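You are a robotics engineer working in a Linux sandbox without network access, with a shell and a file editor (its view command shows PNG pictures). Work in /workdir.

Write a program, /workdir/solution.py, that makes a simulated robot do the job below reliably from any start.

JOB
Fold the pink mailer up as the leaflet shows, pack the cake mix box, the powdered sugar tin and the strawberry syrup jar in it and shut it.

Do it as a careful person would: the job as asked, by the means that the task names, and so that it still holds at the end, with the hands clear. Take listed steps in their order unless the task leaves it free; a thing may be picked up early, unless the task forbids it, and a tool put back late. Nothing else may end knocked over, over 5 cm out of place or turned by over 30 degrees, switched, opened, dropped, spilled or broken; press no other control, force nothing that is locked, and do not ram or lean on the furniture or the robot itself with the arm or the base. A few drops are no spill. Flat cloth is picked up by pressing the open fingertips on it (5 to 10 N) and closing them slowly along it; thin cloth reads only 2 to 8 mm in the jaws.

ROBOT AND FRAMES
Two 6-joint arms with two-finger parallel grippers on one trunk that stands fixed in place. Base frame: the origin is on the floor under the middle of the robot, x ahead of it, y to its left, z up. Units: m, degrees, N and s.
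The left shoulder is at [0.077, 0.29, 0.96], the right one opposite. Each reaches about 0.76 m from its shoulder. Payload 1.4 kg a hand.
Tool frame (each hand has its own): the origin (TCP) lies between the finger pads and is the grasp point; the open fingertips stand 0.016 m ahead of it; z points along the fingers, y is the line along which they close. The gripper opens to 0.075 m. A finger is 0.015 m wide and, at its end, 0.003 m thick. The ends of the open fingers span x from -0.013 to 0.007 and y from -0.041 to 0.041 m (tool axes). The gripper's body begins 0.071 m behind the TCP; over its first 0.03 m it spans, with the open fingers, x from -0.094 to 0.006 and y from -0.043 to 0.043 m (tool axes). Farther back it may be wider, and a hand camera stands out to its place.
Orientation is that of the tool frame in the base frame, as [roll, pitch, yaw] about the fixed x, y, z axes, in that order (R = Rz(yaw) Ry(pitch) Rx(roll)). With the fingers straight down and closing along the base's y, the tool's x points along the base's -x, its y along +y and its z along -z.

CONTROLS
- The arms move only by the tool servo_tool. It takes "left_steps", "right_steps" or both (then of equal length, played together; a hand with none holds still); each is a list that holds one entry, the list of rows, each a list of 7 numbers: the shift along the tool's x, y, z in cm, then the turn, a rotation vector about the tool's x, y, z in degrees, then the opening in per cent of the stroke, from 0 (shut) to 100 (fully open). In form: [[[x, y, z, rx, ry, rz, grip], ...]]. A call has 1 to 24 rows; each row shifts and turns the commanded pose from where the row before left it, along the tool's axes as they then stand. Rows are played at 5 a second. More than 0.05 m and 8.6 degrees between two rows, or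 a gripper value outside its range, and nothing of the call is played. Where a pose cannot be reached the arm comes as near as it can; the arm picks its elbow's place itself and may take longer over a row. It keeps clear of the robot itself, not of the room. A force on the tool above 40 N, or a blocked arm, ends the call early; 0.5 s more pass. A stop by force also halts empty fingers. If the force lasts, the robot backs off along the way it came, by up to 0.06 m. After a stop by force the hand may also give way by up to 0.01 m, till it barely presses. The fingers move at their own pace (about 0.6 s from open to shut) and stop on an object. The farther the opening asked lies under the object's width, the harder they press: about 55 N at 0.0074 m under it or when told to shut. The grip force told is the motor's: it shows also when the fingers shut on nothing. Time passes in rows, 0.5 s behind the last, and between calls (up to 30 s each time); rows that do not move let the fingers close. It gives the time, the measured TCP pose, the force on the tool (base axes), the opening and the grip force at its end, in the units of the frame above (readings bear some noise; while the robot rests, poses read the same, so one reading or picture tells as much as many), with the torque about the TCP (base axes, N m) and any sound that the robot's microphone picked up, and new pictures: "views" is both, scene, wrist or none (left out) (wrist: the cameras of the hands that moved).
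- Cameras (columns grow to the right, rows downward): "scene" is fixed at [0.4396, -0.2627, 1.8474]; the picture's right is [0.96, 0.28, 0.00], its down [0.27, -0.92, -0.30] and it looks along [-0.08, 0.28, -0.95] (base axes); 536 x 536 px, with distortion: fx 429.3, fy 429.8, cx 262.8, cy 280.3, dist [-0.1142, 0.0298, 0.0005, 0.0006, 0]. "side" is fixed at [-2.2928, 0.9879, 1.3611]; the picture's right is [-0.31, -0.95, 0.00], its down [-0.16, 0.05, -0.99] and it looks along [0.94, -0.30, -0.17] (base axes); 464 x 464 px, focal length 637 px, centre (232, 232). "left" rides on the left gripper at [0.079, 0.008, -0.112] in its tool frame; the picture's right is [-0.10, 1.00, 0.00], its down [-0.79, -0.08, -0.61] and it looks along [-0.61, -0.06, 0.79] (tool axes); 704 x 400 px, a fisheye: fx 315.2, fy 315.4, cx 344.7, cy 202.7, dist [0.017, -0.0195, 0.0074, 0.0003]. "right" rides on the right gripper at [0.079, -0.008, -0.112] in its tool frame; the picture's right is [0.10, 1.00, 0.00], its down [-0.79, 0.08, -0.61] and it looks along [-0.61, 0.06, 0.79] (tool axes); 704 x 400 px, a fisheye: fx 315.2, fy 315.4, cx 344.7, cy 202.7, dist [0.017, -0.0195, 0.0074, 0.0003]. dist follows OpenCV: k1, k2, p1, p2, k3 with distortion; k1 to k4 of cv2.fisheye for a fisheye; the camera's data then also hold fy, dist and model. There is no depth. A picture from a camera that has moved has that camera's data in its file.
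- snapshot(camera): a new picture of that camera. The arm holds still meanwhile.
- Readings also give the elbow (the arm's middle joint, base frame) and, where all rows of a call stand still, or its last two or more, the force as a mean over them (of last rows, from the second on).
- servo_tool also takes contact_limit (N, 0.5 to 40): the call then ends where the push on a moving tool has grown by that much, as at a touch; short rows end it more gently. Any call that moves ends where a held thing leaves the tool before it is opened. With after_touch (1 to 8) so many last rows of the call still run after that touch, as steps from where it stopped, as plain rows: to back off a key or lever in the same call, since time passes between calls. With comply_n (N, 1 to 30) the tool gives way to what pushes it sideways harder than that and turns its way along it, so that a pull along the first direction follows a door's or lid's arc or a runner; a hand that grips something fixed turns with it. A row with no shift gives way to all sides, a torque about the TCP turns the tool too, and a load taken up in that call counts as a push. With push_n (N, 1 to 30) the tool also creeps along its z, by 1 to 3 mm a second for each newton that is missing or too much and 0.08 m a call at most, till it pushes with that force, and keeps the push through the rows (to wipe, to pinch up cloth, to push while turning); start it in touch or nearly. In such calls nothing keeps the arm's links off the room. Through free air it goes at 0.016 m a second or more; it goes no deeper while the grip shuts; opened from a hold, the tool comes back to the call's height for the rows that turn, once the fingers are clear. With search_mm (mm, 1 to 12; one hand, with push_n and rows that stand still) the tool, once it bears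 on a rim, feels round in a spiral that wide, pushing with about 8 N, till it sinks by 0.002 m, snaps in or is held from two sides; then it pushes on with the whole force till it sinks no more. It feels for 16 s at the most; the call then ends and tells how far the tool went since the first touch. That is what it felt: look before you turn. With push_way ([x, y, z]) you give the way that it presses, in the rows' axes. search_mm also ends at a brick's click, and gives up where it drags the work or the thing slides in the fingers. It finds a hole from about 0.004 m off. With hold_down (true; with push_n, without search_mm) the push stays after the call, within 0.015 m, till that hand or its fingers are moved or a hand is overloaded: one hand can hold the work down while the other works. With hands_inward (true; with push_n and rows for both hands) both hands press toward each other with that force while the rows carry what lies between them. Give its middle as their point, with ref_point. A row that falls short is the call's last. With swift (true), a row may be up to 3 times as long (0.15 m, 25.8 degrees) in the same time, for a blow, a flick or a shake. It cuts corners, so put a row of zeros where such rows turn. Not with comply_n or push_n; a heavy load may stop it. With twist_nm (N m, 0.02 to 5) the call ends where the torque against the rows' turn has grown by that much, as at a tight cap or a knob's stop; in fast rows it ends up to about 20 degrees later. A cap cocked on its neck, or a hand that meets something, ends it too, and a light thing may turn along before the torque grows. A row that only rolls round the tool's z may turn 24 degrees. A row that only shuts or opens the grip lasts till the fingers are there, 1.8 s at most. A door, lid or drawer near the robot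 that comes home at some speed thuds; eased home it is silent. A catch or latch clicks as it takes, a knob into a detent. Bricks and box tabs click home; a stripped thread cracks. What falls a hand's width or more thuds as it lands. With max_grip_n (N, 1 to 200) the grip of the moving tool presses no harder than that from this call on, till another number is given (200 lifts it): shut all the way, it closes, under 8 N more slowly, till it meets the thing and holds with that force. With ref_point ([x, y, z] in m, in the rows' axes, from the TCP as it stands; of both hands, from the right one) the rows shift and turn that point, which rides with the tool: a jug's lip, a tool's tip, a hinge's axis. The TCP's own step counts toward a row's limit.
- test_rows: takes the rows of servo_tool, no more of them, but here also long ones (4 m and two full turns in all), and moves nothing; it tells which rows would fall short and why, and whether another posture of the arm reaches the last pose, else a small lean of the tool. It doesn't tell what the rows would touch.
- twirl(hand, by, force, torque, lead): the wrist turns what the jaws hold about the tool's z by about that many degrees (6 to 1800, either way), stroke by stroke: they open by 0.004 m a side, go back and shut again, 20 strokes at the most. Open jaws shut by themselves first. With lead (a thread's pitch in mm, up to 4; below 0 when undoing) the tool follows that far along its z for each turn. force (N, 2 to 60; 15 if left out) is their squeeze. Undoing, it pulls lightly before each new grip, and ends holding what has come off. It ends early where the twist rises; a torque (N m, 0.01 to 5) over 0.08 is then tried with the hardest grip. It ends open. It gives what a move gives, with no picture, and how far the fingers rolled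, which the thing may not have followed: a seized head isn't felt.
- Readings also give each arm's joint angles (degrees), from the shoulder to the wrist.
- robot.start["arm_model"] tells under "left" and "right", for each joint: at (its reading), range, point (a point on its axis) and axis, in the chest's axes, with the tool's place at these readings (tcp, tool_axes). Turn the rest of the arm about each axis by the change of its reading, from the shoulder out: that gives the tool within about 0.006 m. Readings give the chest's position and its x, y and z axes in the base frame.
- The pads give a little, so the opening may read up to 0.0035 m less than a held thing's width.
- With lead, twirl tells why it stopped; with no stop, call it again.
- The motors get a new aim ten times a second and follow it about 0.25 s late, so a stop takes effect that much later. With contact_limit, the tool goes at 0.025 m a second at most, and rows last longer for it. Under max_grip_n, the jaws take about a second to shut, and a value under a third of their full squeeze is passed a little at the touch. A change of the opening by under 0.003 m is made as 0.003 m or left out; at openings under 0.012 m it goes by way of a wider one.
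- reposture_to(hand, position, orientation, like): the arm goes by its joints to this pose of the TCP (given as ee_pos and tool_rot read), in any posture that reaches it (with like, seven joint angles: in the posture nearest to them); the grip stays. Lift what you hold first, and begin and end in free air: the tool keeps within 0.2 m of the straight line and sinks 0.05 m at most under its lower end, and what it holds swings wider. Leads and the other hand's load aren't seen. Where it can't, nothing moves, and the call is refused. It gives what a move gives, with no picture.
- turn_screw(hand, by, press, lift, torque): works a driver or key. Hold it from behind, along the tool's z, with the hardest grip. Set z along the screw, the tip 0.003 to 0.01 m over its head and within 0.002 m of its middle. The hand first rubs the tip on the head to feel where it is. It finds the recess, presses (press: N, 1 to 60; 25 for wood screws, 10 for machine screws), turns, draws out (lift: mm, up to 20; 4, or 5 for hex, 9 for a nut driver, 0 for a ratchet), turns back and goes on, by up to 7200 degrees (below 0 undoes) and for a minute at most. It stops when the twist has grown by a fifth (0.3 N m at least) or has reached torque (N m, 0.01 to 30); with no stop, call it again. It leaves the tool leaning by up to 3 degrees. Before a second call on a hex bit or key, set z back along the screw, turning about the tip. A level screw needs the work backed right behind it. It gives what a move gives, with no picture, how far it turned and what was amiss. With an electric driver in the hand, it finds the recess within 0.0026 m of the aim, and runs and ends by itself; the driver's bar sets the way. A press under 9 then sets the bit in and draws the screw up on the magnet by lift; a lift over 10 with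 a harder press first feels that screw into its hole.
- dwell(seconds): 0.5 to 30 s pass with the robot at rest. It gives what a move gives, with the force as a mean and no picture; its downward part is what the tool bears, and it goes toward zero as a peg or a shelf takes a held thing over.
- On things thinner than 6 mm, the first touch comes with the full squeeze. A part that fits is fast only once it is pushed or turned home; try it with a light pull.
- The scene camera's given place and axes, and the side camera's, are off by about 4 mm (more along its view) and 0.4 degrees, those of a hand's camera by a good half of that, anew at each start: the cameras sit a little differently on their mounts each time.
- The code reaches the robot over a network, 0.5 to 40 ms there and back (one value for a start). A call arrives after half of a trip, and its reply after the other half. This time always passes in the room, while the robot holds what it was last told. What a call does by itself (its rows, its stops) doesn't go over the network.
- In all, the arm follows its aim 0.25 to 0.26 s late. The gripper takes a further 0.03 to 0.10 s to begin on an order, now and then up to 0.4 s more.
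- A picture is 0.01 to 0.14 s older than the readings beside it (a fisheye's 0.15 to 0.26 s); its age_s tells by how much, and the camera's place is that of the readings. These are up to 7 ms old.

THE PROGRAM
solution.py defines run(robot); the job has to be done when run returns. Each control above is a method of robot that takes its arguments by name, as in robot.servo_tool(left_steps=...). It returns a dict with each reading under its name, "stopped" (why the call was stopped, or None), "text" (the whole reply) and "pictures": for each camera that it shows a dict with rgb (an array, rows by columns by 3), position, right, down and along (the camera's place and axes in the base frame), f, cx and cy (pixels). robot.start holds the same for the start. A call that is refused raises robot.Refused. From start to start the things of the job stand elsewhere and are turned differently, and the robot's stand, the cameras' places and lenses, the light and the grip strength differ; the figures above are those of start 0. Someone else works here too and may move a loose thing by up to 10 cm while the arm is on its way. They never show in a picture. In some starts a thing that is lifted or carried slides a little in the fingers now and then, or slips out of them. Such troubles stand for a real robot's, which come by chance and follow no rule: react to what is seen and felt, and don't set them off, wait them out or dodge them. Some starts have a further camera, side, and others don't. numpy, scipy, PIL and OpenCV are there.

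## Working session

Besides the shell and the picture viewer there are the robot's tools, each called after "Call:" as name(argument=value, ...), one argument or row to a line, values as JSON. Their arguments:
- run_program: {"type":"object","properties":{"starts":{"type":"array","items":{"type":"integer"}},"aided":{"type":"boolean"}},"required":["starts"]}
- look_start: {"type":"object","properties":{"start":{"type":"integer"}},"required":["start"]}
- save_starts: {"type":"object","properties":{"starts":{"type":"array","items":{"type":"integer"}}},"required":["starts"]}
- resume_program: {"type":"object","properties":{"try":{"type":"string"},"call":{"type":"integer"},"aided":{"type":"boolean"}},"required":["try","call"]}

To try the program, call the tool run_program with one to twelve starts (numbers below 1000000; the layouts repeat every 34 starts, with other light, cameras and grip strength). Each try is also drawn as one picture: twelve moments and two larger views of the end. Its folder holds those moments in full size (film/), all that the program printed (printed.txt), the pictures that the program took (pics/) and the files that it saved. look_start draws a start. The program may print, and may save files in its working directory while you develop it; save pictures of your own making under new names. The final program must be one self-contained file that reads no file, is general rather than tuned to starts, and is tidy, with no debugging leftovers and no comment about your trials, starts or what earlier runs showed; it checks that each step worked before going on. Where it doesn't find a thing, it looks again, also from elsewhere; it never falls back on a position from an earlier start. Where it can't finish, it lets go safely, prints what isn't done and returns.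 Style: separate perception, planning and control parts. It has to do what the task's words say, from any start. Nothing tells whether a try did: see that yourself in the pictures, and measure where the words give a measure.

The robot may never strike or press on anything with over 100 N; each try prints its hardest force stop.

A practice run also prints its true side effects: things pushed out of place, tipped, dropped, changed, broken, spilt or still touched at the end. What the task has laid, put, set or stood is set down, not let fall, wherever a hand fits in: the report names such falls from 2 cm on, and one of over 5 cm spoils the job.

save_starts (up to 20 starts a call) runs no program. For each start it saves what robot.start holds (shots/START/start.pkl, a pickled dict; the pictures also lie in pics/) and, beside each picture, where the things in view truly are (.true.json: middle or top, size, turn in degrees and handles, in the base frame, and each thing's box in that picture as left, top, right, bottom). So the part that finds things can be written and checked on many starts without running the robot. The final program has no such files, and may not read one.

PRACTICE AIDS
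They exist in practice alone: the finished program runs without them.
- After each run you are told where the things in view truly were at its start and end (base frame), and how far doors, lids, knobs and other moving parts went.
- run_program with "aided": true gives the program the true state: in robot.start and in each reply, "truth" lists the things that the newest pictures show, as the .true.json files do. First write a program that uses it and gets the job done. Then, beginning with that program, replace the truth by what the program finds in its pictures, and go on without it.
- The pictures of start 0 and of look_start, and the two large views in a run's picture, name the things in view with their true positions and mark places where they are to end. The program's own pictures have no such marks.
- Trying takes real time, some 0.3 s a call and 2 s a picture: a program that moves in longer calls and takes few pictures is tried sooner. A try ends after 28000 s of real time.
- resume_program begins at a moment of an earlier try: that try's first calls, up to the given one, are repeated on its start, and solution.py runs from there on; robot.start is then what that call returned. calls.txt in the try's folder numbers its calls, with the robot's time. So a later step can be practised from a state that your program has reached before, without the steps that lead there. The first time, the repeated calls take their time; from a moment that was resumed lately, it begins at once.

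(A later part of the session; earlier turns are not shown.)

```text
truly, parts that move: pink mailer left outer wall turns from 90 (shut) to 0 (open) degrees: 0 at the start, -0.1 to 90.4 on the way, 89.6 at the end; pink mailer left front ear turns from 90 (shut) to 0 (open) degrees: -0 at the start, -49.8 to 171 on the way, 89.6 at the end; pink mailer left wall top turns from 90 (shut) to 0 (open) degrees: 0 at the start, -0.2 to 98.3 on the way, 93.6 at the end; pink mailer right front ear turns from 90 (shut) to 0 (open) degrees: -0 at the start, -49.8 to 172 on the way, 89.6 at the end; pink mailer front wall turns from 90 (shut) to 0 (open) degrees: 0 at the start, 0 to 157.1 on the way, 89.3 at the end; pink mailer left back ear turns from 90 (shut) to 0 (open) degrees: 0 at the start, 0 to 167.6 on the way, 89.6 at the end; pink mailer left inner wall turns from 90 (shut) to 0 (open) degrees: 0 at the start, 0 to 107 on the way, 85.8 at the end; pink mailer back wall turns from 90 (shut) to 0 (open) degrees: -0 at the start, -0.5 to 92 on the way, 91 at the end

start 140: the program ran to its end; ended at 996 s after 956 calls; force stops 0; side effects: none; picture: runs/086_start140/film.png
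truly, at the start (base frame, m): pink mailer middle [0.375, 0.139, 0.741], turned -79.0 degrees; cake mix box middle [0.644, -0.194, 0.766], turned -167.0 degrees; pink mailer inside top [0.379, 0.14, 0.743], turned -79.0 degrees; powdered sugar tin middle [0.644, -0.102, 0.766], turned 178.0 degrees; strawberry syrup jar middle [0.6, -0.026, 0.773], turned -170.0 degrees; pink mailer right inner wall middle [0.419, -0.081, 0.741], turned to 0.0 degrees (shut 90.0, open 0.0); pink mailer front wall middle [0.274, 0.119, 0.741], turned to 0.0 degrees (shut 90.0, open 0.0); pink mailer right wall top middle [0.411, -0.042, 0.741], turned to 0.0 degrees (shut 90.0, open 0.0); pink mailer left front ear middle [0.249, 0.251, 0.741], turned to -0.0 degrees (shut 90.0, open 0.0); pink mailer right front ear middle [0.302, -0.014, 0.741], turned to -0.0 degrees (shut 90.0, open 0.0); pink mailer left outer wall middle [0.346, 0.281, 0.741], turned to 0.0 degrees (shut 90.0, open 0.0); pink mailer right outer wall middle [0.403, -0.003, 0.741], turned to 0.0 degrees (shut 90.0, open 0.0); pink mailer left wall top middle [0.339, 0.32, 0.741], turned to 0.0 degrees (shut 90.0, open 0.0); pink mailer back wall middle [0.476, 0.159, 0.741], turned to -0.0 degrees (shut 90.0, open 0.0); pink mailer left inner wall middle [0.331, 0.359, 0.741], turned to 0.0 degrees (shut 90.0, open 0.0); pink mailer left back ear middle [0.448, 0.291, 0.741], turned to 0.0 degrees (shut 90.0, open 0.0)
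truly, at the end (base frame, m): pink mailer middle [0.373, 0.027, 0.741], turned -92.0 degrees; cake mix box middle [0.378, 0.06, 0.757], turned -180.0 degrees; pink mailer inside top [0.377, 0.027, 0.743], turned -92.0 degrees; powdered sugar tin middle [0.401, -0.007, 0.757], turned 168.0 degrees; strawberry syrup jar middle [0.342, -0.011, 0.764], turned 137.0 degrees; pink mailer left wall top middle [0.376, 0.132, 0.814], turned to 93.5 degrees (shut 90.0, open 0.0); pink mailer left outer wall middle [0.376, 0.135, 0.778], turned to 89.6 degrees (shut 90.0, open 0.0); pink mailer left lid wing middle [0.377, 0.124, 0.785], turned to 89.2 degrees (shut 90.0, open 0.0); pink mailer left inner wall middle [0.376, 0.128, 0.778], turned to 85.9 degrees (shut 90.0, open 0.0); mailer leaflet middle [0.564, 0.532, 0.873], turned -34.0 degrees; pink mailer left back ear middle [0.412, 0.131, 0.776], turned to 89.6 degrees (shut 90.0, open 0.0); pink mailer right wall top middle [0.37, -0.078, 0.815], turned to 80.5 degrees (shut 90.0, open 0.0); pink mailer right outer wall middle [0.37, -0.082, 0.778], turned to 89.7 degrees (shut 90.0, open 0.0); pink mailer right inner wall middle [0.37, -0.074, 0.78], turned to 98.8 degrees (shut 90.0, open 0.0); pink mailer right lid wing middle [0.371, -0.07, 0.785], turned to 89.2 degrees (shut 90.0, open 0.0); pink mailer right back ear middle [0.406, -0.079, 0.776], turned to 89.6 degrees (shut 90.0, open 0.0)
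truly, parts that move: pink mailer right inner wall turns from 90 (shut) to 0 (open) degrees: 0 at the start, 0 to 105.3 on the way, 98.8 at the end; pink mailer front wall turns from 90 (shut) to 0 (open) degrees: 0 at the start, 0 to 155.4 on the way, 89.3 at the end; pink mailer right wall top turns from 90 (shut) to 0 (open) degrees: 0 at the start, -0.2 to 98.1 on the way, 80.5 at the end; pink mailer left front ear turns from 90 (shut) to 0 (open) degrees: -0 at the start, -45.1 to 172 on the way, 89.6 at the end; pink mailer right front ear turns from 90 (shut) to 0 (open) degrees: -0 at the start, -45.1 to 172 on the way, 89.6 at the end; pink mailer left outer wall turns from 90 (shut) to 0 (open) degrees: 0 at the start, 0 to 90.4 on the way, 89.6 at the end; pink mailer right outer wall turns from 90 (shut) to 0 (open) degrees: 0 at the start, 0 to 90.4 on the way, 89.7 at the end; pink mailer left wall top turns from 90 (shut) to 0 (open) degrees: 0 at the start, -0.2 to 98.3 on the way, 93.5 at the end

start 141: the program ran to its end; ended at 986 s after 986 calls; force stops 0; side effects: kit board was pushed out of place; picture: runs/086_start141/film.png
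truly, at the start (base frame, m): pink mailer middle [0.359, 0.242, 0.741], turned -13.0 degrees; cake mix box middle [0.599, -0.016, 0.766], turned 28.0 degrees; pink mailer inside top [0.36, 0.246, 0.743], turned -13.0 degrees; powdered sugar tin middle [0.624, -0.103, 0.766], turned 13.0 degrees; strawberry syrup jar middle [0.686, -0.166, 0.773], turned 25.0 degrees; pink mailer front wall middle [0.335, 0.142, 0.741], turned to 0.0 degrees (shut 90.0, open 0.0); pink mailer left outer wall middle [0.218, 0.275, 0.741], turned to 0.0 degrees (shut 90.0, open 0.0); pink mailer left front ear middle [0.204, 0.174, 0.741], turned to -0.0 degrees (shut 90.0, open 0.0); pink mailer back wall middle [0.382, 0.342, 0.741], turned to -0.0 degrees (shut 90.0, open 0.0); pink mailer left wall top middle [0.179, 0.284, 0.741], turned to 0.0 degrees (shut 90.0, open 0.0); pink mailer right outer wall middle [0.5, 0.209, 0.741], turned to 0.0 degrees (shut 90.0, open 0.0); pink mailer left back ear middle [0.25, 0.372, 0.741], turned to 0.0 degrees (shut 90.0, open 0.0); pink mailer right front ear middle [0.467, 0.112, 0.741], turned to -0.0 degrees (shut 90.0, open 0.0); pink mailer left inner wall middle [0.141, 0.293, 0.741], turned to 0.0 degrees (shut 90.0, open 0.0); pink mailer right back ear middle [0.513, 0.31, 0.741], turned to 0.0 degrees (shut 90.0, open 0.0); pink mailer right wall top middle [0.539, 0.2, 0.741], turned to 0.0 degrees (shut 90.0, open 0.0)
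truly, at the end (base frame, m): pink mailer middle [0.355, 0.128, 0.741], turned -89.0 degrees; cake mix box middle [0.357, 0.161, 0.757], turned 2.0 degrees; pink mailer inside top [0.359, 0.128, 0.743], turned -89.0 degrees; powdered sugar tin middle [0.381, 0.094, 0.757], turned -8.0 degrees; strawberry syrup jar middle [0.323, 0.09, 0.764], turned 22.0 degrees; pink mailer left wall top middle [0.354, 0.233, 0.814], turned to 93.1 degrees (shut 90.0, open 0.0); pink mailer left front ear middle [0.317, 0.233, 0.777], turned to 89.6 degrees (shut 90.0, open 0.0); pink mailer left outer wall middle [0.353, 0.237, 0.778], turned to 89.6 degrees (shut 90.0, open 0.0); pink mailer left lid wing middle [0.354, 0.224, 0.785], turned to 92.9 degrees (shut 90.0, open 0.0); pink mailer left inner wall middle [0.354, 0.23, 0.778], turned to 86.3 degrees (shut 90.0, open 0.0); pink mailer left back ear middle [0.389, 0.234, 0.776], turned to 89.6 degrees (shut 90.0, open 0.0); pink mailer lid middle [0.355, 0.128, 0.812], turned to 91.0 degrees (shut 90.0, open 0.0); pink mailer front wall middle [0.288, 0.127, 0.778], turned to 89.3 degrees (shut 90.0, open 0.0); pink mailer tuck flap middle [0.291, 0.127, 0.777], turned to 88.7 degrees (shut 90.0, open 0.0); pink mailer back wall middle [0.421, 0.129, 0.778], turned to 91.0 degrees (shut 90.0, open 0.0); pink mailer right wall top middle [0.357, 0.023, 0.815], turned to 78.0 degrees (shut 90.0, open 0.0)
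truly, parts that move: pink mailer front wall turns from 90 (shut) to 0 (open) degrees: 0 at the start, 0 to 160.3 on the way, 89.3 at the end; pink mailer left outer wall turns from 90 (shut) to 0 (open) degrees: 0 at the start, 0 to 90.4 on the way, 89.6 at the end; pink mailer left front ear turns from 90 (shut) to 0 (open) degrees: -0 at the start, -62.2 to 171.8 on the way, 89.6 at the end; pink mailer back wall turns from 90 (shut) to 0 (open) degrees: -0 at the start, -0.1 to 92 on the way, 91 at the end; pink mailer left wall top turns from 90 (shut) to 0 (open) degrees: 0 at the start, -0.7 to 98.2 on the way, 93.1 at the end; pink mailer right outer wall turns from 90 (shut) to 0 (open) degrees: 0 at the start, 0 to 90.4 on the way, 89.7 at the end; pink mailer left back ear turns from 90 (shut) to 0 (open) degrees: 0 at the start, 0 to 163.5 on the way, 89.6 at the end; pink mailer right front ear turns from 90 (shut) to 0 (open) degrees: -0 at the start, -62.2 to 171.7 on the way, 89.6 at the end

start 142: the program ran to its end; ended at 903 s after 842 calls; force stops 0; side effects: none; picture: runs/086_start142/film.png
truly, at the start (base frame, m): pink mailer middle [0.278, 0.197, 0.741], turned -61.0 degrees; cake mix box middle [0.654, -0.024, 0.766], turned -37.0 degrees; pink mailer inside top [0.282, 0.199, 0.743], turned -61.0 degrees; powdered sugar tin middle [0.585, -0.083, 0.766], turned -52.0 degrees; strawberry syrup jar middle [0.555, -0.166, 0.773], turned -40.0 degrees; pink mailer back wall middle [0.369, 0.247, 0.741], turned to -0.0 degrees (shut 90.0, open 0.0); pink mailer right back ear middle [0.432, 0.127, 0.741], turned to 0.0 degrees (shut 90.0, open 0.0); pink mailer right outer wall middle [0.347, 0.07, 0.741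], turned to 0.0 degrees (shut 90.0, open 0.0); pink mailer lid middle [0.458, 0.295, 0.741], turned to 0.0 degrees (shut 90.0, open 0.0); pink mailer front wall middle [0.188, 0.148, 0.741], turned to 0.0 degrees (shut 90.0, open 0.0); pink mailer left back ear middle [0.303, 0.364, 0.741], turned to 0.0 degrees (shut 90.0, open 0.0); pink mailer right wall top middle [0.367, 0.035, 0.741], turned to 0.0 degrees (shut 90.0, open 0.0); pink mailer left outer wall middle [0.209, 0.324, 0.741], turned to 0.0 degrees (shut 90.0, open 0.0); pink mailer right lid wing middle [0.518, 0.186, 0.741], turned to 0.0 degrees (shut 90.0, open 0.0); pink mailer right front ear middle [0.253, 0.03, 0.741], turned to -0.0 degrees (shut 90.0, open 0.0); pink mailer right inner wall middle [0.385, 0.0, 0.741], turned to 0.0 degrees (shut 90.0, open 0.0)
truly, at the end (base frame, m): pink mailer middle [0.378, 0.094, 0.741], turned -88.0 degrees; cake mix box middle [0.654, -0.024, 0.766], turned -37.0 degrees; pink mailer inside top [0.382, 0.094, 0.743], turned -88.0 degrees; powdered sugar tin middle [0.407, 0.063, 0.757], turned -47.0 degrees; strawberry syrup jar middle [0.353, 0.051, 0.764], turned 24.0 degrees; pink mailer left lid wing middle [0.443, 0.221, 0.88], turned to 0.1 degrees (shut 90.0, open 0.0); pink mailer left wall top middle [0.374, 0.199, 0.815], turned to 81.3 degrees (shut 90.0, open 0.0); pink mailer left front ear middle [0.337, 0.197, 0.777], turned to 89.6 degrees (shut 90.0, open 0.0); pink mailer left outer wall middle [0.374, 0.202, 0.778], turned to 89.7 degrees (shut 90.0, open 0.0); pink mailer left inner wall middle [0.374, 0.195, 0.78], turned to 98.1 degrees (shut 90.0, open 0.0); pink mailer left back ear middle [0.411, 0.2, 0.777], turned to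 89.6 degrees (shut 90.0, open 0.0); pink mailer tuck flap middle [0.45, 0.096, 0.977], turned to 0.0 degrees (shut 90.0, open 0.0); pink mailer lid middle [0.447, 0.096, 0.879], turned to -0.6 degrees (shut 90.0, open 0.0); pink mailer front wall middle [0.311, 0.091, 0.778], turned to 89.0 degrees (shut 90.0, open 0.0); mailer leaflet middle [0.592, 0.578, 0.873], turned -44.0 degrees; pink mailer back wall middle [0.445, 0.096, 0.778], turned to 89.0 degrees (shut 90.0, open 0.0)
truly, parts that move: pink mailer back wall turns from 90 (shut) to 0 (open) degrees: -0 at the start, -0.1 to 92 on the way, 89 at the end; pink mailer right back ear turns from 90 (shut) to 0 (open) degrees: 0 at the start, 0 to 170 on the way, 89.6 at the end; pink mailer right outer wall turns from 90 (shut) to 0 (open) degrees: 0 at the start, -0.1 to 90.3 on the way, 89.7 at the end; pink mailer lid turns from 90 (shut) to 0 (open) degrees: 0 at the start, -0.6 to 0 on the way, -0.6 at the end; pink mailer front wall turns from 90 (shut) to 0 (open) degrees: 0 at the start, 0 to 155.1 on the way, 89 at the end; pink mailer left back ear turns from 90 (shut) to 0 (open) degrees: 0 at the start, 0 to 166.1 on the way, 89.6 at the end; pink mailer right wall top turns from 90 (shut) to 0 (open) degrees: 0 at the start, -0.3 to 98.4 on the way, 80.3 at the end; pink mailer left outer wall turns from 90 (shut) to 0 (open) degrees: 0 at the start, 0 to 90.4 on the way, 89.7 at the end

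start 143: the program ran to its end; ended at 760 s after 787 calls; force stops 0; side effects: kit syrup was dropped, not set down; strawberry syrup jar was let fall 7 cm into its place; picture: runs/086_start143/film.png
truly, at the start (base frame, m): pink mailer middle [0.436, 0.226, 0.741], turned -51.0 degrees; cake mix box middle [0.542, -0.146, 0.766], turned 39.0 degrees; pink mailer inside top [0.439, 0.228, 0.743], turned -51.0 degrees; powdered sugar tin middle [0.583, -0.227, 0.766], turned 24.0 degrees; strawberry syrup jar middle [0.656, -0.276, 0.773], turned 36.0 degrees; pink mailer front wall middle [0.356, 0.161, 0.741], turned to 0.0 degrees (shut 90.0, open 0.0); pink mailer left front ear middle [0.272, 0.267, 0.741], turned to -0.0 degrees (shut 90.0, open 0.0); pink mailer right front ear middle [0.442, 0.057, 0.741], turned to -0.0 degrees (shut 90.0, open 0.0); pink mailer left outer wall middle [0.344, 0.338, 0.741], turned to 0.0 degrees (shut 90.0, open 0.0); pink mailer right outer wall middle [0.527, 0.113, 0.741], turned to 0.0 degrees (shut 90.0, open 0.0); pink mailer left wall top middle [0.319, 0.369, 0.741], turned to 0.0 degrees (shut 90.0, open 0.0); pink mailer right wall top middle [0.552, 0.082, 0.741], turned to 0.0 degrees (shut 90.0, open 0.0); small goods board middle [0.592, -0.214, 0.746], turned 36.0 degrees; pink mailer left inner wall middle [0.294, 0.4, 0.741], turned to 0.0 degrees (shut 90.0, open 0.0); pink mailer right inner wall middle [0.577, 0.052, 0.741], turned to 0.0 degrees (shut 90.0, open 0.0); pink mailer back wall middle [0.516, 0.291, 0.741], turned to -0.0 degrees (shut 90.0, open 0.0)
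truly, at the end (base frame, m): pink mailer middle [0.288, 0.306, 0.741], turned -161.0 degrees; cake mix box middle [0.315, 0.316, 0.757], turned -69.0 degrees; pink mailer inside top [0.289, 0.302, 0.743], turned -161.0 degrees; powdered sugar tin middle [0.256, 0.271, 0.757], turned -80.0 degrees; strawberry syrup jar middle [0.338, 0.217, 0.763], turned -65.0 degrees; pink mailer tuck flap middle [0.312, 0.237, 0.977], turned to -1.2 degrees (shut 90.0, open 0.0); pink mailer lid middle [0.311, 0.24, 0.879], turned to -0.7 degrees (shut 90.0, open 0.0); pink mailer front wall middle [0.266, 0.369, 0.778], turned to 89.5 degrees (shut 90.0, open 0.0); pink mailer right wall top middle [0.189, 0.271, 0.814], turned to 91.5 degrees (shut 90.0, open 0.0); pink mailer left wall top middle [0.387, 0.341, 0.814], turned to 93.7 degrees (shut 90.0, open 0.0); pink mailer right lid wing middle [0.193, 0.199, 0.88], turned to -0.1 degrees (shut 90.0, open 0.0); pink mailer left lid wing middle [0.428, 0.282, 0.88], turned to 0.2 degrees (shut 90.0, open 0.0); pink mailer right front ear middle [0.176, 0.306, 0.777], turned to 89.6 degrees (shut 90.0, open 0.0); pink mailer left front ear middle [0.375, 0.375, 0.777], turned to 89.6 degrees (shut 90.0, open 0.0); pink mailer right inner wall middle [0.192, 0.272, 0.778], turned to 87.9 degrees (shut 90.0, open 0.0); pink mailer right outer wall middle [0.185, 0.27, 0.778], turned to 89.6 degrees (shut 90.0, open 0.0)
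truly, parts that move: pink mailer front wall turns from 90 (shut) to 0 (open) degrees: 0 at the start, 0 to 154.9 on the way, 89.5 at the end; pink mailer left front ear turns from 90 (shut) to 0 (open) degrees: -0 at the start, -51.4 to 163.6 on the way, 89.6 at the end; pink mailer right front ear turns from 90 (shut) to 0 (open) degrees: -0 at the start, -51.4 to 172 on the way, 89.6 at the end; pink mailer left outer wall turns from 90 (shut) to 0 (open) degrees: 0 at the start, -0.1 to 90.3 on the way, 89.6 at the end; pink mailer right outer wall turns from 90 (shut) to 0 (open) degrees: 0 at the start, -0.1 to 90.5 on the way, 89.6 at the end; pink mailer left wall top turns from 90 (shut) to 0 (open) degrees: 0 at the start, -0.2 to 98.2 on the way, 93.7 at the end; pink mailer right wall top turns from 90 (shut) to 0 (open) degrees: 0 at the start, -0.3 to 94.1 on the way, 91.5 at the end; pink mailer left inner wall turns from 90 (shut) to 0 (open) degrees: 0 at the start, 0 to 109.4 on the way, 85.6 at the end

start 144: the program ran to its end; ended at 1104 s after 1130 calls; force stops 1, the hardest at 40 N; side effects: none; picture: runs/086_start144/film.png
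truly, at the start (base frame, m): pink mailer middle [0.304, 0.057, 0.741], turned -64.0 degrees; cake mix box middle [0.623, -0.114, 0.766], turned 49.0 degrees; pink mailer inside top [0.307, 0.059, 0.743], turned -64.0 degrees; powdered sugar tin middle [0.677, -0.187, 0.766], turned 34.0 degrees; strawberry syrup jar middle [0.757, -0.223, 0.773], turned 46.0 degrees; pink mailer right front ear middle [0.271, -0.109, 0.741], turned to -0.0 degrees (shut 90.0, open 0.0); pink mailer right wall top middle [0.384, -0.109, 0.741], turned to 0.0 degrees (shut 90.0, open 0.0); pink mailer right inner wall middle [0.401, -0.144, 0.741], turned to 0.0 degrees (shut 90.0, open 0.0); pink mailer right outer wall middle [0.367, -0.073, 0.741], turned to 0.0 degrees (shut 90.0, open 0.0); pink mailer back wall middle [0.397, 0.102, 0.741], turned to -0.0 degrees (shut 90.0, open 0.0); pink mailer left outer wall middle [0.241, 0.188, 0.741], turned to 0.0 degrees (shut 90.0, open 0.0); pink mailer left back ear middle [0.336, 0.223, 0.741], turned to 0.0 degrees (shut 90.0, open 0.0); pink mailer front wall middle [0.211, 0.013, 0.741], turned to 0.0 degrees (shut 90.0, open 0.0); pink mailer left wall top middle [0.223, 0.224, 0.741], turned to 0.0 degrees (shut 90.0, open 0.0); pink mailer left front ear middle [0.153, 0.135, 0.741], turned to -0.0 degrees (shut 90.0, open 0.0); pink mailer left inner wall middle [0.206, 0.259, 0.741], turned to 0.0 degrees (shut 90.0, open 0.0)
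truly, at the end (base frame, m): pink mailer middle [0.366, 0.061, 0.741], turned -88.0 degrees; cake mix box middle [0.368, 0.099, 0.757], turned 3.0 degrees; pink mailer inside top [0.37, 0.061, 0.743], turned -88.0 degrees; powdered sugar tin middle [0.397, 0.036, 0.757], turned -8.0 degrees; strawberry syrup jar middle [0.339, 0.025, 0.764], turned 124.0 degrees; pink mailer left wall top middle [0.362, 0.166, 0.814], turned to 93.4 degrees (shut 90.0, open 0.0); pink mailer left front ear middle [0.325, 0.165, 0.777], turned to 89.6 degrees (shut 90.0, open 0.0); pink mailer left outer wall middle [0.362, 0.17, 0.778], turned to 89.6 degrees (shut 90.0, open 0.0); pink mailer left lid wing middle [0.363, 0.157, 0.785], turned to 91.6 degrees (shut 90.0, open 0.0); pink mailer left inner wall middle [0.362, 0.163, 0.778], turned to 86.1 degrees (shut 90.0, open 0.0); pink mailer left back ear middle [0.398, 0.168, 0.776], turned to 89.6 degrees (shut 90.0, open 0.0); dish towel middle [0.094, 0.657, 0.769], its own corners [[0.218, 0.674, 0.741], [0.069, 0.629, 0.741], [-0.003, 0.54, 0.747], [0.17, 0.721, 0.786]], 16% lying open; pink mailer lid middle [0.366, 0.061, 0.812], turned to 90.9 degrees (shut 90.0, open 0.0); pink mailer front wall middle [0.299, 0.059, 0.778], turned to 89.3 degrees (shut 90.0, open 0.0); pink mailer tuck flap middle [0.302, 0.059, 0.777], turned to 88.7 degrees (shut 90.0, open 0.0); pink mailer right wall top middle [0.37, -0.044, 0.815], turned to 80.7 degrees (shut 90.0, open 0.0)
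truly, parts that move: pink mailer right front ear turns from 90 (shut) to 0 (open) degrees: -0 at the start, -48.6 to 172 on the way, 89.6 at the end; pink mailer right wall top turns from 90 (shut) to 0 (open) degrees: 0 at the start, -0.6 to 95.6 on the way, 80.7 at the end; pink mailer right inner wall turns from 90 (shut) to 0 (open) degrees: 0 at the start, 0 to 112.2 on the way, 98.6 at the end; pink mailer right outer wall turns from 90 (shut) to 0 (open) degrees: 0 at the start, -0.2 to 90.5 on the way, 89.7 at the end; pink mailer back wall turns from 90 (shut) to 0 (open) degrees: -0 at the start, -0.4 to 92 on the way, 91 at the end; pink mailer left outer wall turns from 90 (shut) to 0 (open) degrees: 0 at the start, 0 to 90.4 on the way, 89.6 at the end; pink mailer left back ear turns from 90 (shut) to 0 (open) degrees: 0 at the start, 0 to 167.7 on the way, 89.6 at the end; pink mailer front wall turns from 90 (shut) to 0 (open) degrees: 0 at the start, 0 to 155.7 on the way, 89.3 at the end

start 146: the program ran to its end; ended at 1065 s after 1009 calls; force stops 0; side effects: none; picture: runs/086_start146/film.png
truly, at the start (base frame, m): pink mailer middle [0.36, 0.146, 0.741], turned -73.0 degrees; cake mix box middle [0.542, -0.156, 0.766], turned 54.0 degrees; pink mailer inside top [0.364, 0.147, 0.743], turned -73.0 degrees; powdered sugar tin middle [0.603, -0.224, 0.766], turned 39.0 degrees; strawberry syrup jar middle [0.686, -0.253, 0.773], turned 51.0 degrees; pink mailer front wall middle [0.262, 0.116, 0.741], turned to 0.0 degrees (shut 90.0, open 0.0); pink mailer right front ear middle [0.302, -0.013, 0.741], turned to -0.0 degrees (shut 90.0, open 0.0); pink mailer right outer wall middle [0.402, 0.007, 0.741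], turned to 0.0 degrees (shut 90.0, open 0.0); pink mailer back wall middle [0.459, 0.176, 0.741], turned to -0.0 degrees (shut 90.0, open 0.0); pink mailer left front ear middle [0.223, 0.245, 0.741], turned to -0.0 degrees (shut 90.0, open 0.0); pink mailer right wall top middle [0.414, -0.031, 0.741], turned to 0.0 degrees (shut 90.0, open 0.0); pink mailer left outer wall middle [0.317, 0.285, 0.741], turned to 0.0 degrees (shut 90.0, open 0.0); pink mailer right back ear middle [0.497, 0.047, 0.741], turned to 0.0 degrees (shut 90.0, open 0.0); pink mailer right inner wall middle [0.426, -0.068, 0.741], turned to 0.0 degrees (shut 90.0, open 0.0); pink mailer left wall top middle [0.306, 0.323, 0.741], turned to 0.0 degrees (shut 90.0, open 0.0); pink mailer left back ear middle [0.418, 0.305, 0.741], turned to 0.0 degrees (shut 90.0, open 0.0)
truly, at the end (base frame, m): pink mailer middle [0.394, 0.105, 0.741], turned -88.0 degrees; cake mix box middle [0.399, 0.135, 0.757], turned 3.0 degrees; pink mailer inside top [0.398, 0.105, 0.743], turned -88.0 degrees; powdered sugar tin middle [0.425, 0.071, 0.757], turned 113.0 degrees; strawberry syrup jar middle [0.364, 0.067, 0.764], turned 42.0 degrees; pink mailer left wall top middle [0.391, 0.21, 0.814], turned to 92.4 degrees (shut 90.0, open 0.0); pink mailer left front ear middle [0.354, 0.209, 0.777], turned to 89.6 degrees (shut 90.0, open 0.0); pink mailer left outer wall middle [0.391, 0.213, 0.778], turned to 89.6 degrees (shut 90.0, open 0.0); pink mailer left lid wing middle [0.391, 0.202, 0.785], turned to 89.2 degrees (shut 90.0, open 0.0); pink mailer left inner wall middle [0.391, 0.206, 0.778], turned to 87.1 degrees (shut 90.0, open 0.0); pink mailer left back ear middle [0.426, 0.211, 0.776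], turned to 89.6 degrees (shut 90.0, open 0.0); pink mailer lid middle [0.394, 0.105, 0.812], turned to 91.0 degrees (shut 90.0, open 0.0); pink mailer front wall middle [0.327, 0.103, 0.778], turned to 89.3 degrees (shut 90.0, open 0.0); pink mailer tuck flap middle [0.33, 0.103, 0.777], turned to 88.7 degrees (shut 90.0, open 0.0); pink mailer back wall middle [0.46, 0.107, 0.778], turned to 91.0 degrees (shut 90.0, open 0.0); dish towel middle [0.094, 0.727, 0.769], its own corners [[0.218, 0.745, 0.741], [0.069, 0.699, 0.741], [-0.003, 0.611, 0.747], [0.17, 0.791, 0.786]], 16% lying open
truly, parts that move: pink mailer front wall turns from 90 (shut) to 0 (open) degrees: 0 at the start, 0 to 154.3 on the way, 89.3 at the end; pink mailer right front ear turns from 90 (shut) to 0 (open) degrees: -0 at the start, -41.5 to 172 on the way, 89.6 at the end; pink mailer right outer wall turns from 90 (shut) to 0 (open) degrees: 0 at the start, -0.1 to 90.4 on the way, 89.6 at the end; pink mailer back wall turns from 90 (shut) to 0 (open) degrees: -0 at the start, -0.1 to 91.9 on the way, 91 at the end; pink mailer left front ear turns from 90 (shut) to 0 (open) degrees: -0 at the start, -41.5 to 167 on the way, 89.6 at the end; pink mailer right wall top turns from 90 (shut) to 0 (open) degrees: 0 at the start, -0.2 to 93.5 on the way, 91.4 at the end; pink mailer left outer wall turns from 90 (shut) to 0 (open) degrees: 0 at the start, 0 to 90.3 on the way, 89.6 at the end; pink mailer right back ear turns from 90 (shut) to 0 (open) degrees: 0 at the start, 0 to 167.4 on the way, 89.6 at the end

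start 147: the program ran to its end; ended at 997 s after 914 calls; force stops 0; side effects: none; picture: runs/086_start147/film.png
truly, at the start (base frame, m): pink mailer middle [0.367, 0.161, 0.741], turned -62.0 degrees; cake mix box middle [0.375, -0.173, 0.766], turned 85.0 degrees; pink mailer inside top [0.37, 0.163, 0.743], turned -62.0 degrees; powdered sugar tin middle [0.462, -0.2, 0.766], turned 70.0 degrees; strawberry syrup jar middle [0.549, -0.182, 0.773], turned 82.0 degrees; pink mailer front wall middle [0.276, 0.113, 0.741], turned to 0.0 degrees (shut 90.0, open 0.0); small goods board middle [0.459, -0.185, 0.746], turned 82.0 degrees; pink mailer right front ear middle [0.34, -0.006, 0.741], turned to -0.0 degrees (shut 90.0, open 0.0); pink mailer right outer wall middle [0.434, 0.033, 0.741], turned to 0.0 degrees (shut 90.0, open 0.0); pink mailer left front ear middle [0.214, 0.233, 0.741], turned to -0.0 degrees (shut 90.0, open 0.0); pink mailer left outer wall middle [0.299, 0.29, 0.741], turned to 0.0 degrees (shut 90.0, open 0.0); pink mailer back wall middle [0.458, 0.209, 0.741], turned to -0.0 degrees (shut 90.0, open 0.0); pink mailer right wall top middle [0.453, -0.002, 0.741], turned to 0.0 degrees (shut 90.0, open 0.0); pink mailer right inner wall middle [0.471, -0.037, 0.741], turned to 0.0 degrees (shut 90.0, open 0.0); pink mailer right back ear middle [0.52, 0.089, 0.741], turned to 0.0 degrees (shut 90.0, open 0.0); pink mailer left wall top middle [0.281, 0.325, 0.741], turned to 0.0 degrees (shut 90.0, open 0.0)
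truly, at the end (base frame, m): pink mailer middle [0.381, 0.084, 0.741], turned -89.0 degrees; cake mix box middle [0.387, 0.116, 0.757], turned 2.0 degrees; pink mailer inside top [0.385, 0.085, 0.743], turned -89.0 degrees; powdered sugar tin middle [0.408, 0.049, 0.757], turned -8.0 degrees; strawberry syrup jar middle [0.353, 0.047, 0.764], turned 2.0 degrees; pink mailer left wall top middle [0.38, 0.19, 0.814], turned to 93.7 degrees (shut 90.0, open 0.0); pink mailer left front ear middle [0.343, 0.189, 0.777], turned to 89.6 degrees (shut 90.0, open 0.0); pink mailer left outer wall middle [0.38, 0.193, 0.778], turned to 89.6 degrees (shut 90.0, open 0.0); pink mailer left lid wing middle [0.38, 0.18, 0.785], turned to 92.8 degrees (shut 90.0, open 0.0); pink mailer left inner wall middle [0.38, 0.186, 0.778], turned to 85.7 degrees (shut 90.0, open 0.0); pink mailer left back ear middle [0.415, 0.19, 0.776], turned to 89.6 degrees (shut 90.0, open 0.0); pink mailer lid middle [0.382, 0.084, 0.812], turned to 91.0 degrees (shut 90.0, open 0.0); pink mailer front wall middle [0.314, 0.083, 0.778], turned to 89.3 degrees (shut 90.0, open 0.0); pink mailer tuck flap middle [0.317, 0.083, 0.777], turned to 88.7 degrees (shut 90.0, open 0.0); small goods board middle [0.46, -0.185, 0.746], turned 82.0 degrees; pink mailer back wall middle [0.447, 0.086, 0.778], turned to 91.0 degrees (shut 90.0, open 0.0)
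truly, parts that move: pink mailer front wall turns from 90 (shut) to 0 (open) degrees: 0 at the start, 0 to 159.4 on the way, 89.3 at the end; pink mailer right front ear turns from 90 (shut) to 0 (open) degrees: -0 at the start, -64.1 to 172 on the way, 89.6 at the end; pink mailer right outer wall turns from 90 (shut) to 0 (open) degrees: 0 at the start, 0 to 90.5 on the way, 89.6 at the end; pink mailer left front ear turns from 90 (shut) to 0 (open) degrees: -0 at the start, -64.1 to 168.9 on the way, 89.6 at the end; pink mailer left outer wall turns from 90 (shut) to 0 (open) degrees: 0 at the start, 0 to 90.3 on the way, 89.6 at the end; pink mailer back wall turns from 90 (shut) to 0 (open) degrees: -0 at the start, -0.1 to 92 on the way, 91 at the end; pink mailer right wall top turns from 90 (shut) to 0 (open) degrees: 0 at the start, -1.6 to 94.7 on the way, 91.8 at the end; pink mailer right inner wall turns from 90 (shut) to 0 (open) degrees: 0 at the start, 0 to 140.2 on the way, 87.6 at the end

start 149: the program ran to its end; ended at 984 s after 912 calls; force stops 1, the hardest at 50 N; side effects: none; picture: runs/086_start149/film.png
truly, at the start (base frame, m): pink mailer middle [0.332, 0.172, 0.741], turned -31.0 degrees; cake mix box middle [0.543, -0.098, 0.766], turned 128.0 degrees; pink mailer inside top [0.334, 0.175, 0.743], turned -31.0 degrees; powdered sugar tin middle [0.625, -0.059, 0.766], turned 113.0 degrees; strawberry syrup jar middle [0.676, 0.014, 0.773], turned 125.0 degrees; pink mailer front wall middle [0.279, 0.084, 0.741], turned to 0.0 degrees (shut 90.0, open 0.0); pink mailer left front ear middle [0.164, 0.155, 0.741], turned to -0.0 degrees (shut 90.0, open 0.0); pink mailer left outer wall middle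 [0.208, 0.247, 0.741], turned to 0.0 degrees (shut 90.0, open 0.0); pink mailer back wall middle [0.386, 0.26, 0.741], turned to -0.0 degrees (shut 90.0, open 0.0); pink mailer right front ear middle [0.395, 0.014, 0.741], turned to -0.0 degrees (shut 90.0, open 0.0); pink mailer right outer wall middle [0.456, 0.096, 0.741], turned to 0.0 degrees (shut 90.0, open 0.0); pink mailer left wall top middle [0.174, 0.268, 0.741], turned to 0.0 degrees (shut 90.0, open 0.0); pink mailer left back ear middle [0.27, 0.329, 0.741], turned to 0.0 degrees (shut 90.0, open 0.0); pink mailer right wall top middle [0.49, 0.075, 0.741], turned to 0.0 degrees (shut 90.0, open 0.0); pink mailer right back ear middle [0.5, 0.188, 0.741], turned to 0.0 degrees (shut 90.0, open 0.0); pink mailer left inner wall middle [0.141, 0.288, 0.741], turned to 0.0 degrees (shut 90.0, open 0.0)
truly, at the end (base frame, m): pink mailer middle [0.37, 0.184, 0.808], turned -114.0 degrees; cake mix box middle [0.376, 0.128, 0.889], turned -152.0 degrees; pink mailer inside top [0.371, 0.183, 0.804], turned -114.0 degrees; powdered sugar tin middle [0.668, -0.055, 0.766], turned 110.0 degrees; strawberry syrup jar middle [0.721, 0.015, 0.773], turned 122.0 degrees; pink mailer left front ear middle [0.444, 0.266, 0.844], turned to 89.6 degrees (shut 90.0, open 0.0); pink mailer front wall middle [0.403, 0.169, 0.874], turned to 91.0 degrees (shut 90.0, open 0.0); pink mailer left outer wall middle [0.447, 0.268, 0.808], turned to 89.7 degrees (shut 90.0, open 0.0); pink mailer left inner wall middle [0.446, 0.261, 0.808], turned to 98.1 degrees (shut 90.0, open 0.0); pink mailer left back ear middle [0.444, 0.266, 0.772], turned to 89.6 degrees (shut 90.0, open 0.0); pink mailer left wall top middle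 [0.48, 0.25, 0.808], turned to 81.3 degrees (shut 90.0, open 0.0); pink mailer right front ear middle [0.359, 0.074, 0.844], turned to 89.6 degrees (shut 90.0, open 0.0); pink mailer back wall middle [0.403, 0.169, 0.741], turned to 90.1 degrees (shut 90.0, open 0.0); pink mailer right inner wall middle [0.364, 0.076, 0.808], turned to 102.6 degrees (shut 90.0, open 0.0); pink mailer right outer wall middle [0.36, 0.07, 0.808], turned to 89.8 degrees (shut 90.0, open 0.0); pink mailer right back ear middle [0.36, 0.074, 0.772], turned to 89.6 degrees (shut 90.0, open 0.0)
truly, parts that move: pink mailer front wall turns from 90 (shut) to 0 (open) degrees: 0 at the start, 0 to 161.5 on the way, 91 at the end; pink mailer left front ear turns from 90 (shut) to 0 (open) degrees: -0 at the start, -68.4 to 170.2 on the way, 89.6 at the end; pink mailer left outer wall turns from 90 (shut) to 0 (open) degrees: 0 at the start, 0 to 90.4 on the way, 89.7 at the end; pink mailer back wall turns from 90 (shut) to 0 (open) degrees: -0 at the start, -0.1 to 92 on the way, 90.1 at the end; pink mailer right front ear turns from 90 (shut) to 0 (open) degrees: -0 at the start, -68.4 to 171.9 on the way, 89.6 at the end; pink mailer right outer wall turns from 90 (shut) to 0 (open) degrees: 0 at the start, -0.2 to 90.4 on the way, 89.8 at the end; pink mailer left wall top turns from 90 (shut) to 0 (open) degrees: 0 at the start, -0.3 to 98.2 on the way, 81.3 at the end; pink mailer left back ear turns from 90 (shut) to 0 (open) degrees: 0 at the start, 0 to 167 on the way, 89.6 at the end

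start 150: the program ran to its end; ended at 720 s after 755 calls; force stops 0; side effects: kit mix on the floor; kit board on the floor; kit board was pushed out of place; kit board was dropped, not set down; picture: runs/086_start150/film.png
truly, at the start (base frame, m): pink mailer middle [0.386, 0.169, 0.741], turned -80.0 degrees; cake mix box middle [0.723, -0.099, 0.766], turned -87.0 degrees; pink mailer inside top [0.39, 0.17, 0.743], turned -80.0 degrees; powdered sugar tin middle [0.633, -0.084, 0.766], turned -102.0 degrees; strawberry syrup jar middle [0.55, -0.114, 0.773], turned -90.0 degrees; pink mailer front wall middle [0.284, 0.151, 0.741], turned to 0.0 degrees (shut 90.0, open 0.0); pink mailer right front ear middle [0.309, 0.018, 0.741], turned to -0.0 degrees (shut 90.0, open 0.0); pink mailer right outer wall middle [0.411, 0.026, 0.741], turned to 0.0 degrees (shut 90.0, open 0.0); pink mailer left front ear middle [0.262, 0.284, 0.741], turned to -0.0 degrees (shut 90.0, open 0.0); pink mailer right wall top middle [0.418, -0.013, 0.741], turned to 0.0 degrees (shut 90.0, open 0.0); pink mailer left outer wall middle [0.36, 0.312, 0.741], turned to 0.0 degrees (shut 90.0, open 0.0); pink mailer back wall middle [0.487, 0.187, 0.741], turned to -0.0 degrees (shut 90.0, open 0.0); pink mailer right inner wall middle [0.425, -0.052, 0.741], turned to 0.0 degrees (shut 90.0, open 0.0); pink mailer right back ear middle [0.509, 0.054, 0.741], turned to 0.0 degrees (shut 90.0, open 0.0); pink mailer left wall top middle [0.353, 0.351, 0.741], turned to 0.0 degrees (shut 90.0, open 0.0); pink mailer left back ear middle [0.462, 0.32, 0.741], turned to 0.0 degrees (shut 90.0, open 0.0)
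truly, at the end (base frame, m): pink mailer middle [0.385, 0.126, 0.741], turned -81.0 degrees; cake mix box middle [0.327, -0.491, 0.014], turned 138.0 degrees; pink mailer inside top [0.389, 0.126, 0.743], turned -81.0 degrees; powdered sugar tin middle [0.417, 0.093, 0.757], turned -81.0 degrees; strawberry syrup jar middle [0.361, 0.085, 0.764], turned -168.0 degrees; pink mailer left lid wing middle [0.432, 0.259, 0.88], turned to -0.5 degrees (shut 90.0, open 0.0); pink mailer left wall top middle [0.368, 0.23, 0.814], turned to 93.3 degrees (shut 90.0, open 0.0); pink mailer left front ear middle [0.332, 0.224, 0.777], turned to 89.6 degrees (shut 90.0, open 0.0); pink mailer left outer wall middle [0.368, 0.233, 0.778], turned to 89.6 degrees (shut 90.0, open 0.0); pink mailer left inner wall middle [0.369, 0.226, 0.778], turned to 86.2 degrees (shut 90.0, open 0.0); pink mailer left back ear middle [0.404, 0.235, 0.777], turned to 89.6 degrees (shut 90.0, open 0.0); pink mailer tuck flap middle [0.451, 0.136, 0.977], turned to 0.0 degrees (shut 90.0, open 0.0); pink mailer lid middle [0.451, 0.136, 0.879], turned to 0.0 degrees (shut 90.0, open 0.0); pink mailer front wall middle [0.318, 0.115, 0.778], turned to 89.2 degrees (shut 90.0, open 0.0); pink mailer back wall middle [0.45, 0.136, 0.778], turned to 89.8 degrees (shut 90.0, open 0.0); mailer leaflet middle [0.609, 0.548, 0.873], turned -51.0 degrees
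truly, parts that move: pink mailer front wall turns from 90 (shut) to 0 (open) degrees: 0 at the start, 0 to 162.8 on the way, 89.2 at the end; pink mailer right front ear turns from 90 (shut) to 0 (open) degrees: -0 at the start, -67.8 to 172 on the way, 89.6 at the end; pink mailer right outer wall turns from 90 (shut) to 0 (open) degrees: 0 at the start, -0.1 to 90.4 on the way, 89.7 at the end; pink mailer left front ear turns from 90 (shut) to 0 (open) degrees: -0 at the start, -67.8 to 171.7 on the way, 89.6 at the end; pink mailer right wall top turns from 90 (shut) to 0 (open) degrees: 0 at the start, -0.3 to 97.9 on the way, 81.3 at the end; pink mailer left outer wall turns from 90 (shut) to 0 (open) degrees: 0 at the start, 0 to 90.4 on the way, 89.6 at the end; pink mailer back wall turns from 90 (shut) to 0 (open) degrees: -0 at the start, -0.9 to 92 on the way, 89.8 at the end; pink mailer right inner wall turns from 90 (shut) to 0 (open) degrees: 0 at the start, 0 to 109.7 on the way, 98.1 at the end
```

```bash
cd /workdir && tools/sum 086
```

```text
### 086_start137
0@0 1@54 2@84 3@114 4@193 5@273 6@326 7@363 8@396 9@432 10@485 11@575 12@612 13@644 14@685 15@738 16@791 17@864 END t=869 M(372,82,-86.8) r.ou=90 r.frea=90 r.ri=81 r.in=98 r.baea=90 fr=89 ba=91 r.wi=90 l.frea=90 li=91 l.ou=90 l.ri=93 l.baea=9
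### 086_start138
0@0 1@55 2@84 3@112 4@208 5@291 6@346 7@382 8@411 9@450 10@495 11@625 12@730 13@796 14@831 15@890 16@967 17@1052 END t=1073 M(382,99,-87.8) r.frea=90 l.ou=90 l.frea=90 l.ri=80 fr=89 l.in=99 l.baea=90 r.ri=92 r.in=87 r.ou=90 ba=91 l.wi=90 li=91
### 086_start139
0@0 1@56 2@159 3@189 4@307 5@381 6@438 7@538 8@567 9@601 10@646 11@753 12@795 13@867 14@905 15@960 16@1014 17@1130 END t=1135 M(380,99,-89.0) l.ou=90 l.frea=90 l.ri=94 r.frea=90 fr=89 l.baea=90 l.in=86 ba=91 r.ri=93 r.ou=90 r.in=87 l.wi=89 li=91
### 086_start140
0@0 1@53 2@84 3@113 4@260 5@318 6@368 7@447 8@471 9@506 10@561 11@653 12@692 13@763 14@812 15@867 16@920 17@992 END t=996 M(373,27,-91.6) r.in=99 fr=89 r.ri=80 l.frea=90 r.frea=90 l.ou=90 r.ou=90 l.ri=94 ba=91 l.in=86 l.baea=90 r.baea=90 li=9
### 086_start141
0@0 1@62 2@139 3@166 4@294 5@378 6@426 7@493 8@523 9@557 10@612 11@702 12@747 13@784 14@839 15@877 16@911 TypeError: can't multiply sequence by non-int of type 'numpy.bool'
Stopped: can't multiply sequence by non-int of type 'numpy.bool'. Not done: shutting the lid, putting the board back
END t=986 M(355,128,-89.0) fr=89 l.ou=90 l.frea=90 ba=91 l.ri=93 r.ou=90 l.baea=90 r.frea=90 l.in=86 r.baea=90 r.ri=78 l.wi=93 li=
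### 086_start142
0@0 1@65 2@121 3@151 4@300 5@379 6@431 7@506 8@536 9@572 10@623 11@718 12@753 13@788 A move broke off: the cake is no longer in its place
A move broke off: the cake is no longer in its place
A move broke off: the cake is no longer in its place
A move broke off: the cake is no longer in its place
A move broke off: the cake is no longer in its place
A move broke off: the cake is no longer in its place
A move broke off: the cake is no longer in its place
A move broke off: the cake is no longer in its place
A move broke off: the cake is no longer in its place
A move broke off: the cake is no longer in its place
Stopped: the cake could not be packed. Not done: packing the goods, folding a wing, shutting the lid, putting the board back
END t=904 M(378,94,-88.0) ba=89 r.baea=90 r.ou=90 fr=89 l.baea=90 r.ri=80 l.ou=90 r.frea=90 r.in=99 l.ri=81 l.frea=90 l.in=98
### 086_start143
0@0 1@59 2@109 3@136 4@225 5@299 6@350 7@388 8@420 9@478 10@545 11@638 12@676 13@708 !! 733.8 row 14 (right hand): the arm was blocked (forearm on something outside)
Stopped: the jar is not to be seen. Not done: packing the goods, folding a wing, shutting the lid, putting the board back
END t=760 M(288,306,-160.6) fr=90 l.frea=90 r.frea=90 l.ou=90 r.ou=90 l.ri=94 r.ri=92 l.in=86 r.in=88 ba=89 l.baea=90 r.baea=90
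### 086_start144
0@0 1@54 2@83 3@132 4@226 5@288 6@343 7@381 8@408 9@470 !! 511.3 row 13 (right hand): F 40 N 
A move broke off: a hand is caught on something
10@595 11@696 12@738 13@777 A move broke off: the jaws missed the jar
14@931 15@987 16@1032 17@1099 END t=1104 M(366,61,-87.8) r.frea=90 r.ri=81 r.in=99 r.ou=90 ba=91 l.ou=90 l.baea=90 fr=89 l.ri=93 l.frea=90 l.in=86 l.wi=92 r.bae
### 086_start146
0@0 1@55 2@85 3@112 4@222 5@276 6@329 7@405 8@435 9@472 10@536 11@662 12@702 13@745 14@808    095 FAILED 095r:120/146 096l:28/58 fl+3 r.wi+3 | 
15@922 16@978 TypeError: can't multiply sequence by non-int of type 'numpy.bool'
Stopped: can't multiply sequence by non-int of type 'numpy.bool'. Not done: shutting the lid, putting the board back
END t=1065 M(394,105,-88.4) fr=89 r.frea=90 r.ou=90 ba=91 l.frea=90 r.ri=91 l.ou=90 r.baea=90 r.in=88 l.ri=92 l.baea=90 l.in=87 l.
### 086_start147
0@0 1@61 2@89 3@119 4@199 5@286 6@337 7@403 8@430 9@497 10@585 11@679 12@735 13@774 14@809 15@868 16@922 17@992 END t=997 M(381,84,-89.0) fr=89 r.frea=90 r.ou=90 l.frea=90 l.ou=90 ba=91 r.ri=92 r.in=88 r.baea=90 l.ri=94 l.baea=90 l.in=86 l.wi
### 086_start149
0@0 1@68 2@143 3@172 4@323 5@412 6@465 7@529 8@563 9@598 10@647 A move broke off: the side is not between the jaws
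11@773 !! 799.2 row 5 (right hand): F 50 N 
   094 FAILED 094r:3/78 d(-8,-48,42) li-4 | 
   097 FAILED 097r:0/101 d(14,-72,25) li-4 | M(366,204,-115) fr=91
 -857A move broke off: the hands do not reach the cake
 -869A move broke off: the hands do not reach the cake
 -876A move broke off: the hands do not reach the cake
 -882A move broke off: the hands do not reach the cake
 -888A move broke off: the hands do not reach the cake
 -894A move broke off: the hands do not reach the cake
 -897A move broke off: the hands do not reach the cake
Stopped: the cake could not be packed. Not done: packing the goods, folding a wing, shutting the lid, putting the board back
END t=984 M(370,184,-114.0) fr=91 l.frea=90 l.ou=90 ba=90 r.frea=90 r.ou=90 l.ri=81 l.baea=90 r.ri=77 r.baea=90 l.in=98 r.in=103
### 086_start150
0@0 1@58 2@87 3@117 !! 183.6  row 11: the arm would meet the other arm; short by 0.007 m and 0.0 degrees)
A move broke off: a pose could not be reached
4@233 5@307 6@357 7@393 8@424 9@465 10@516 11@594 12@634 13@670 Stopped: the board is not to be seen. Not done: packing the goods, folding a wing, shutting the lid, putting the board back
END t=720 M(385,126,-81.0) fr=89 r.frea=90 r.ou=90 l.frea=90 r.ri=81 l.ou=90 ba=90 r.in=98 r.baea=90 l.ri=93 l.baea=90 l.in=86
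```

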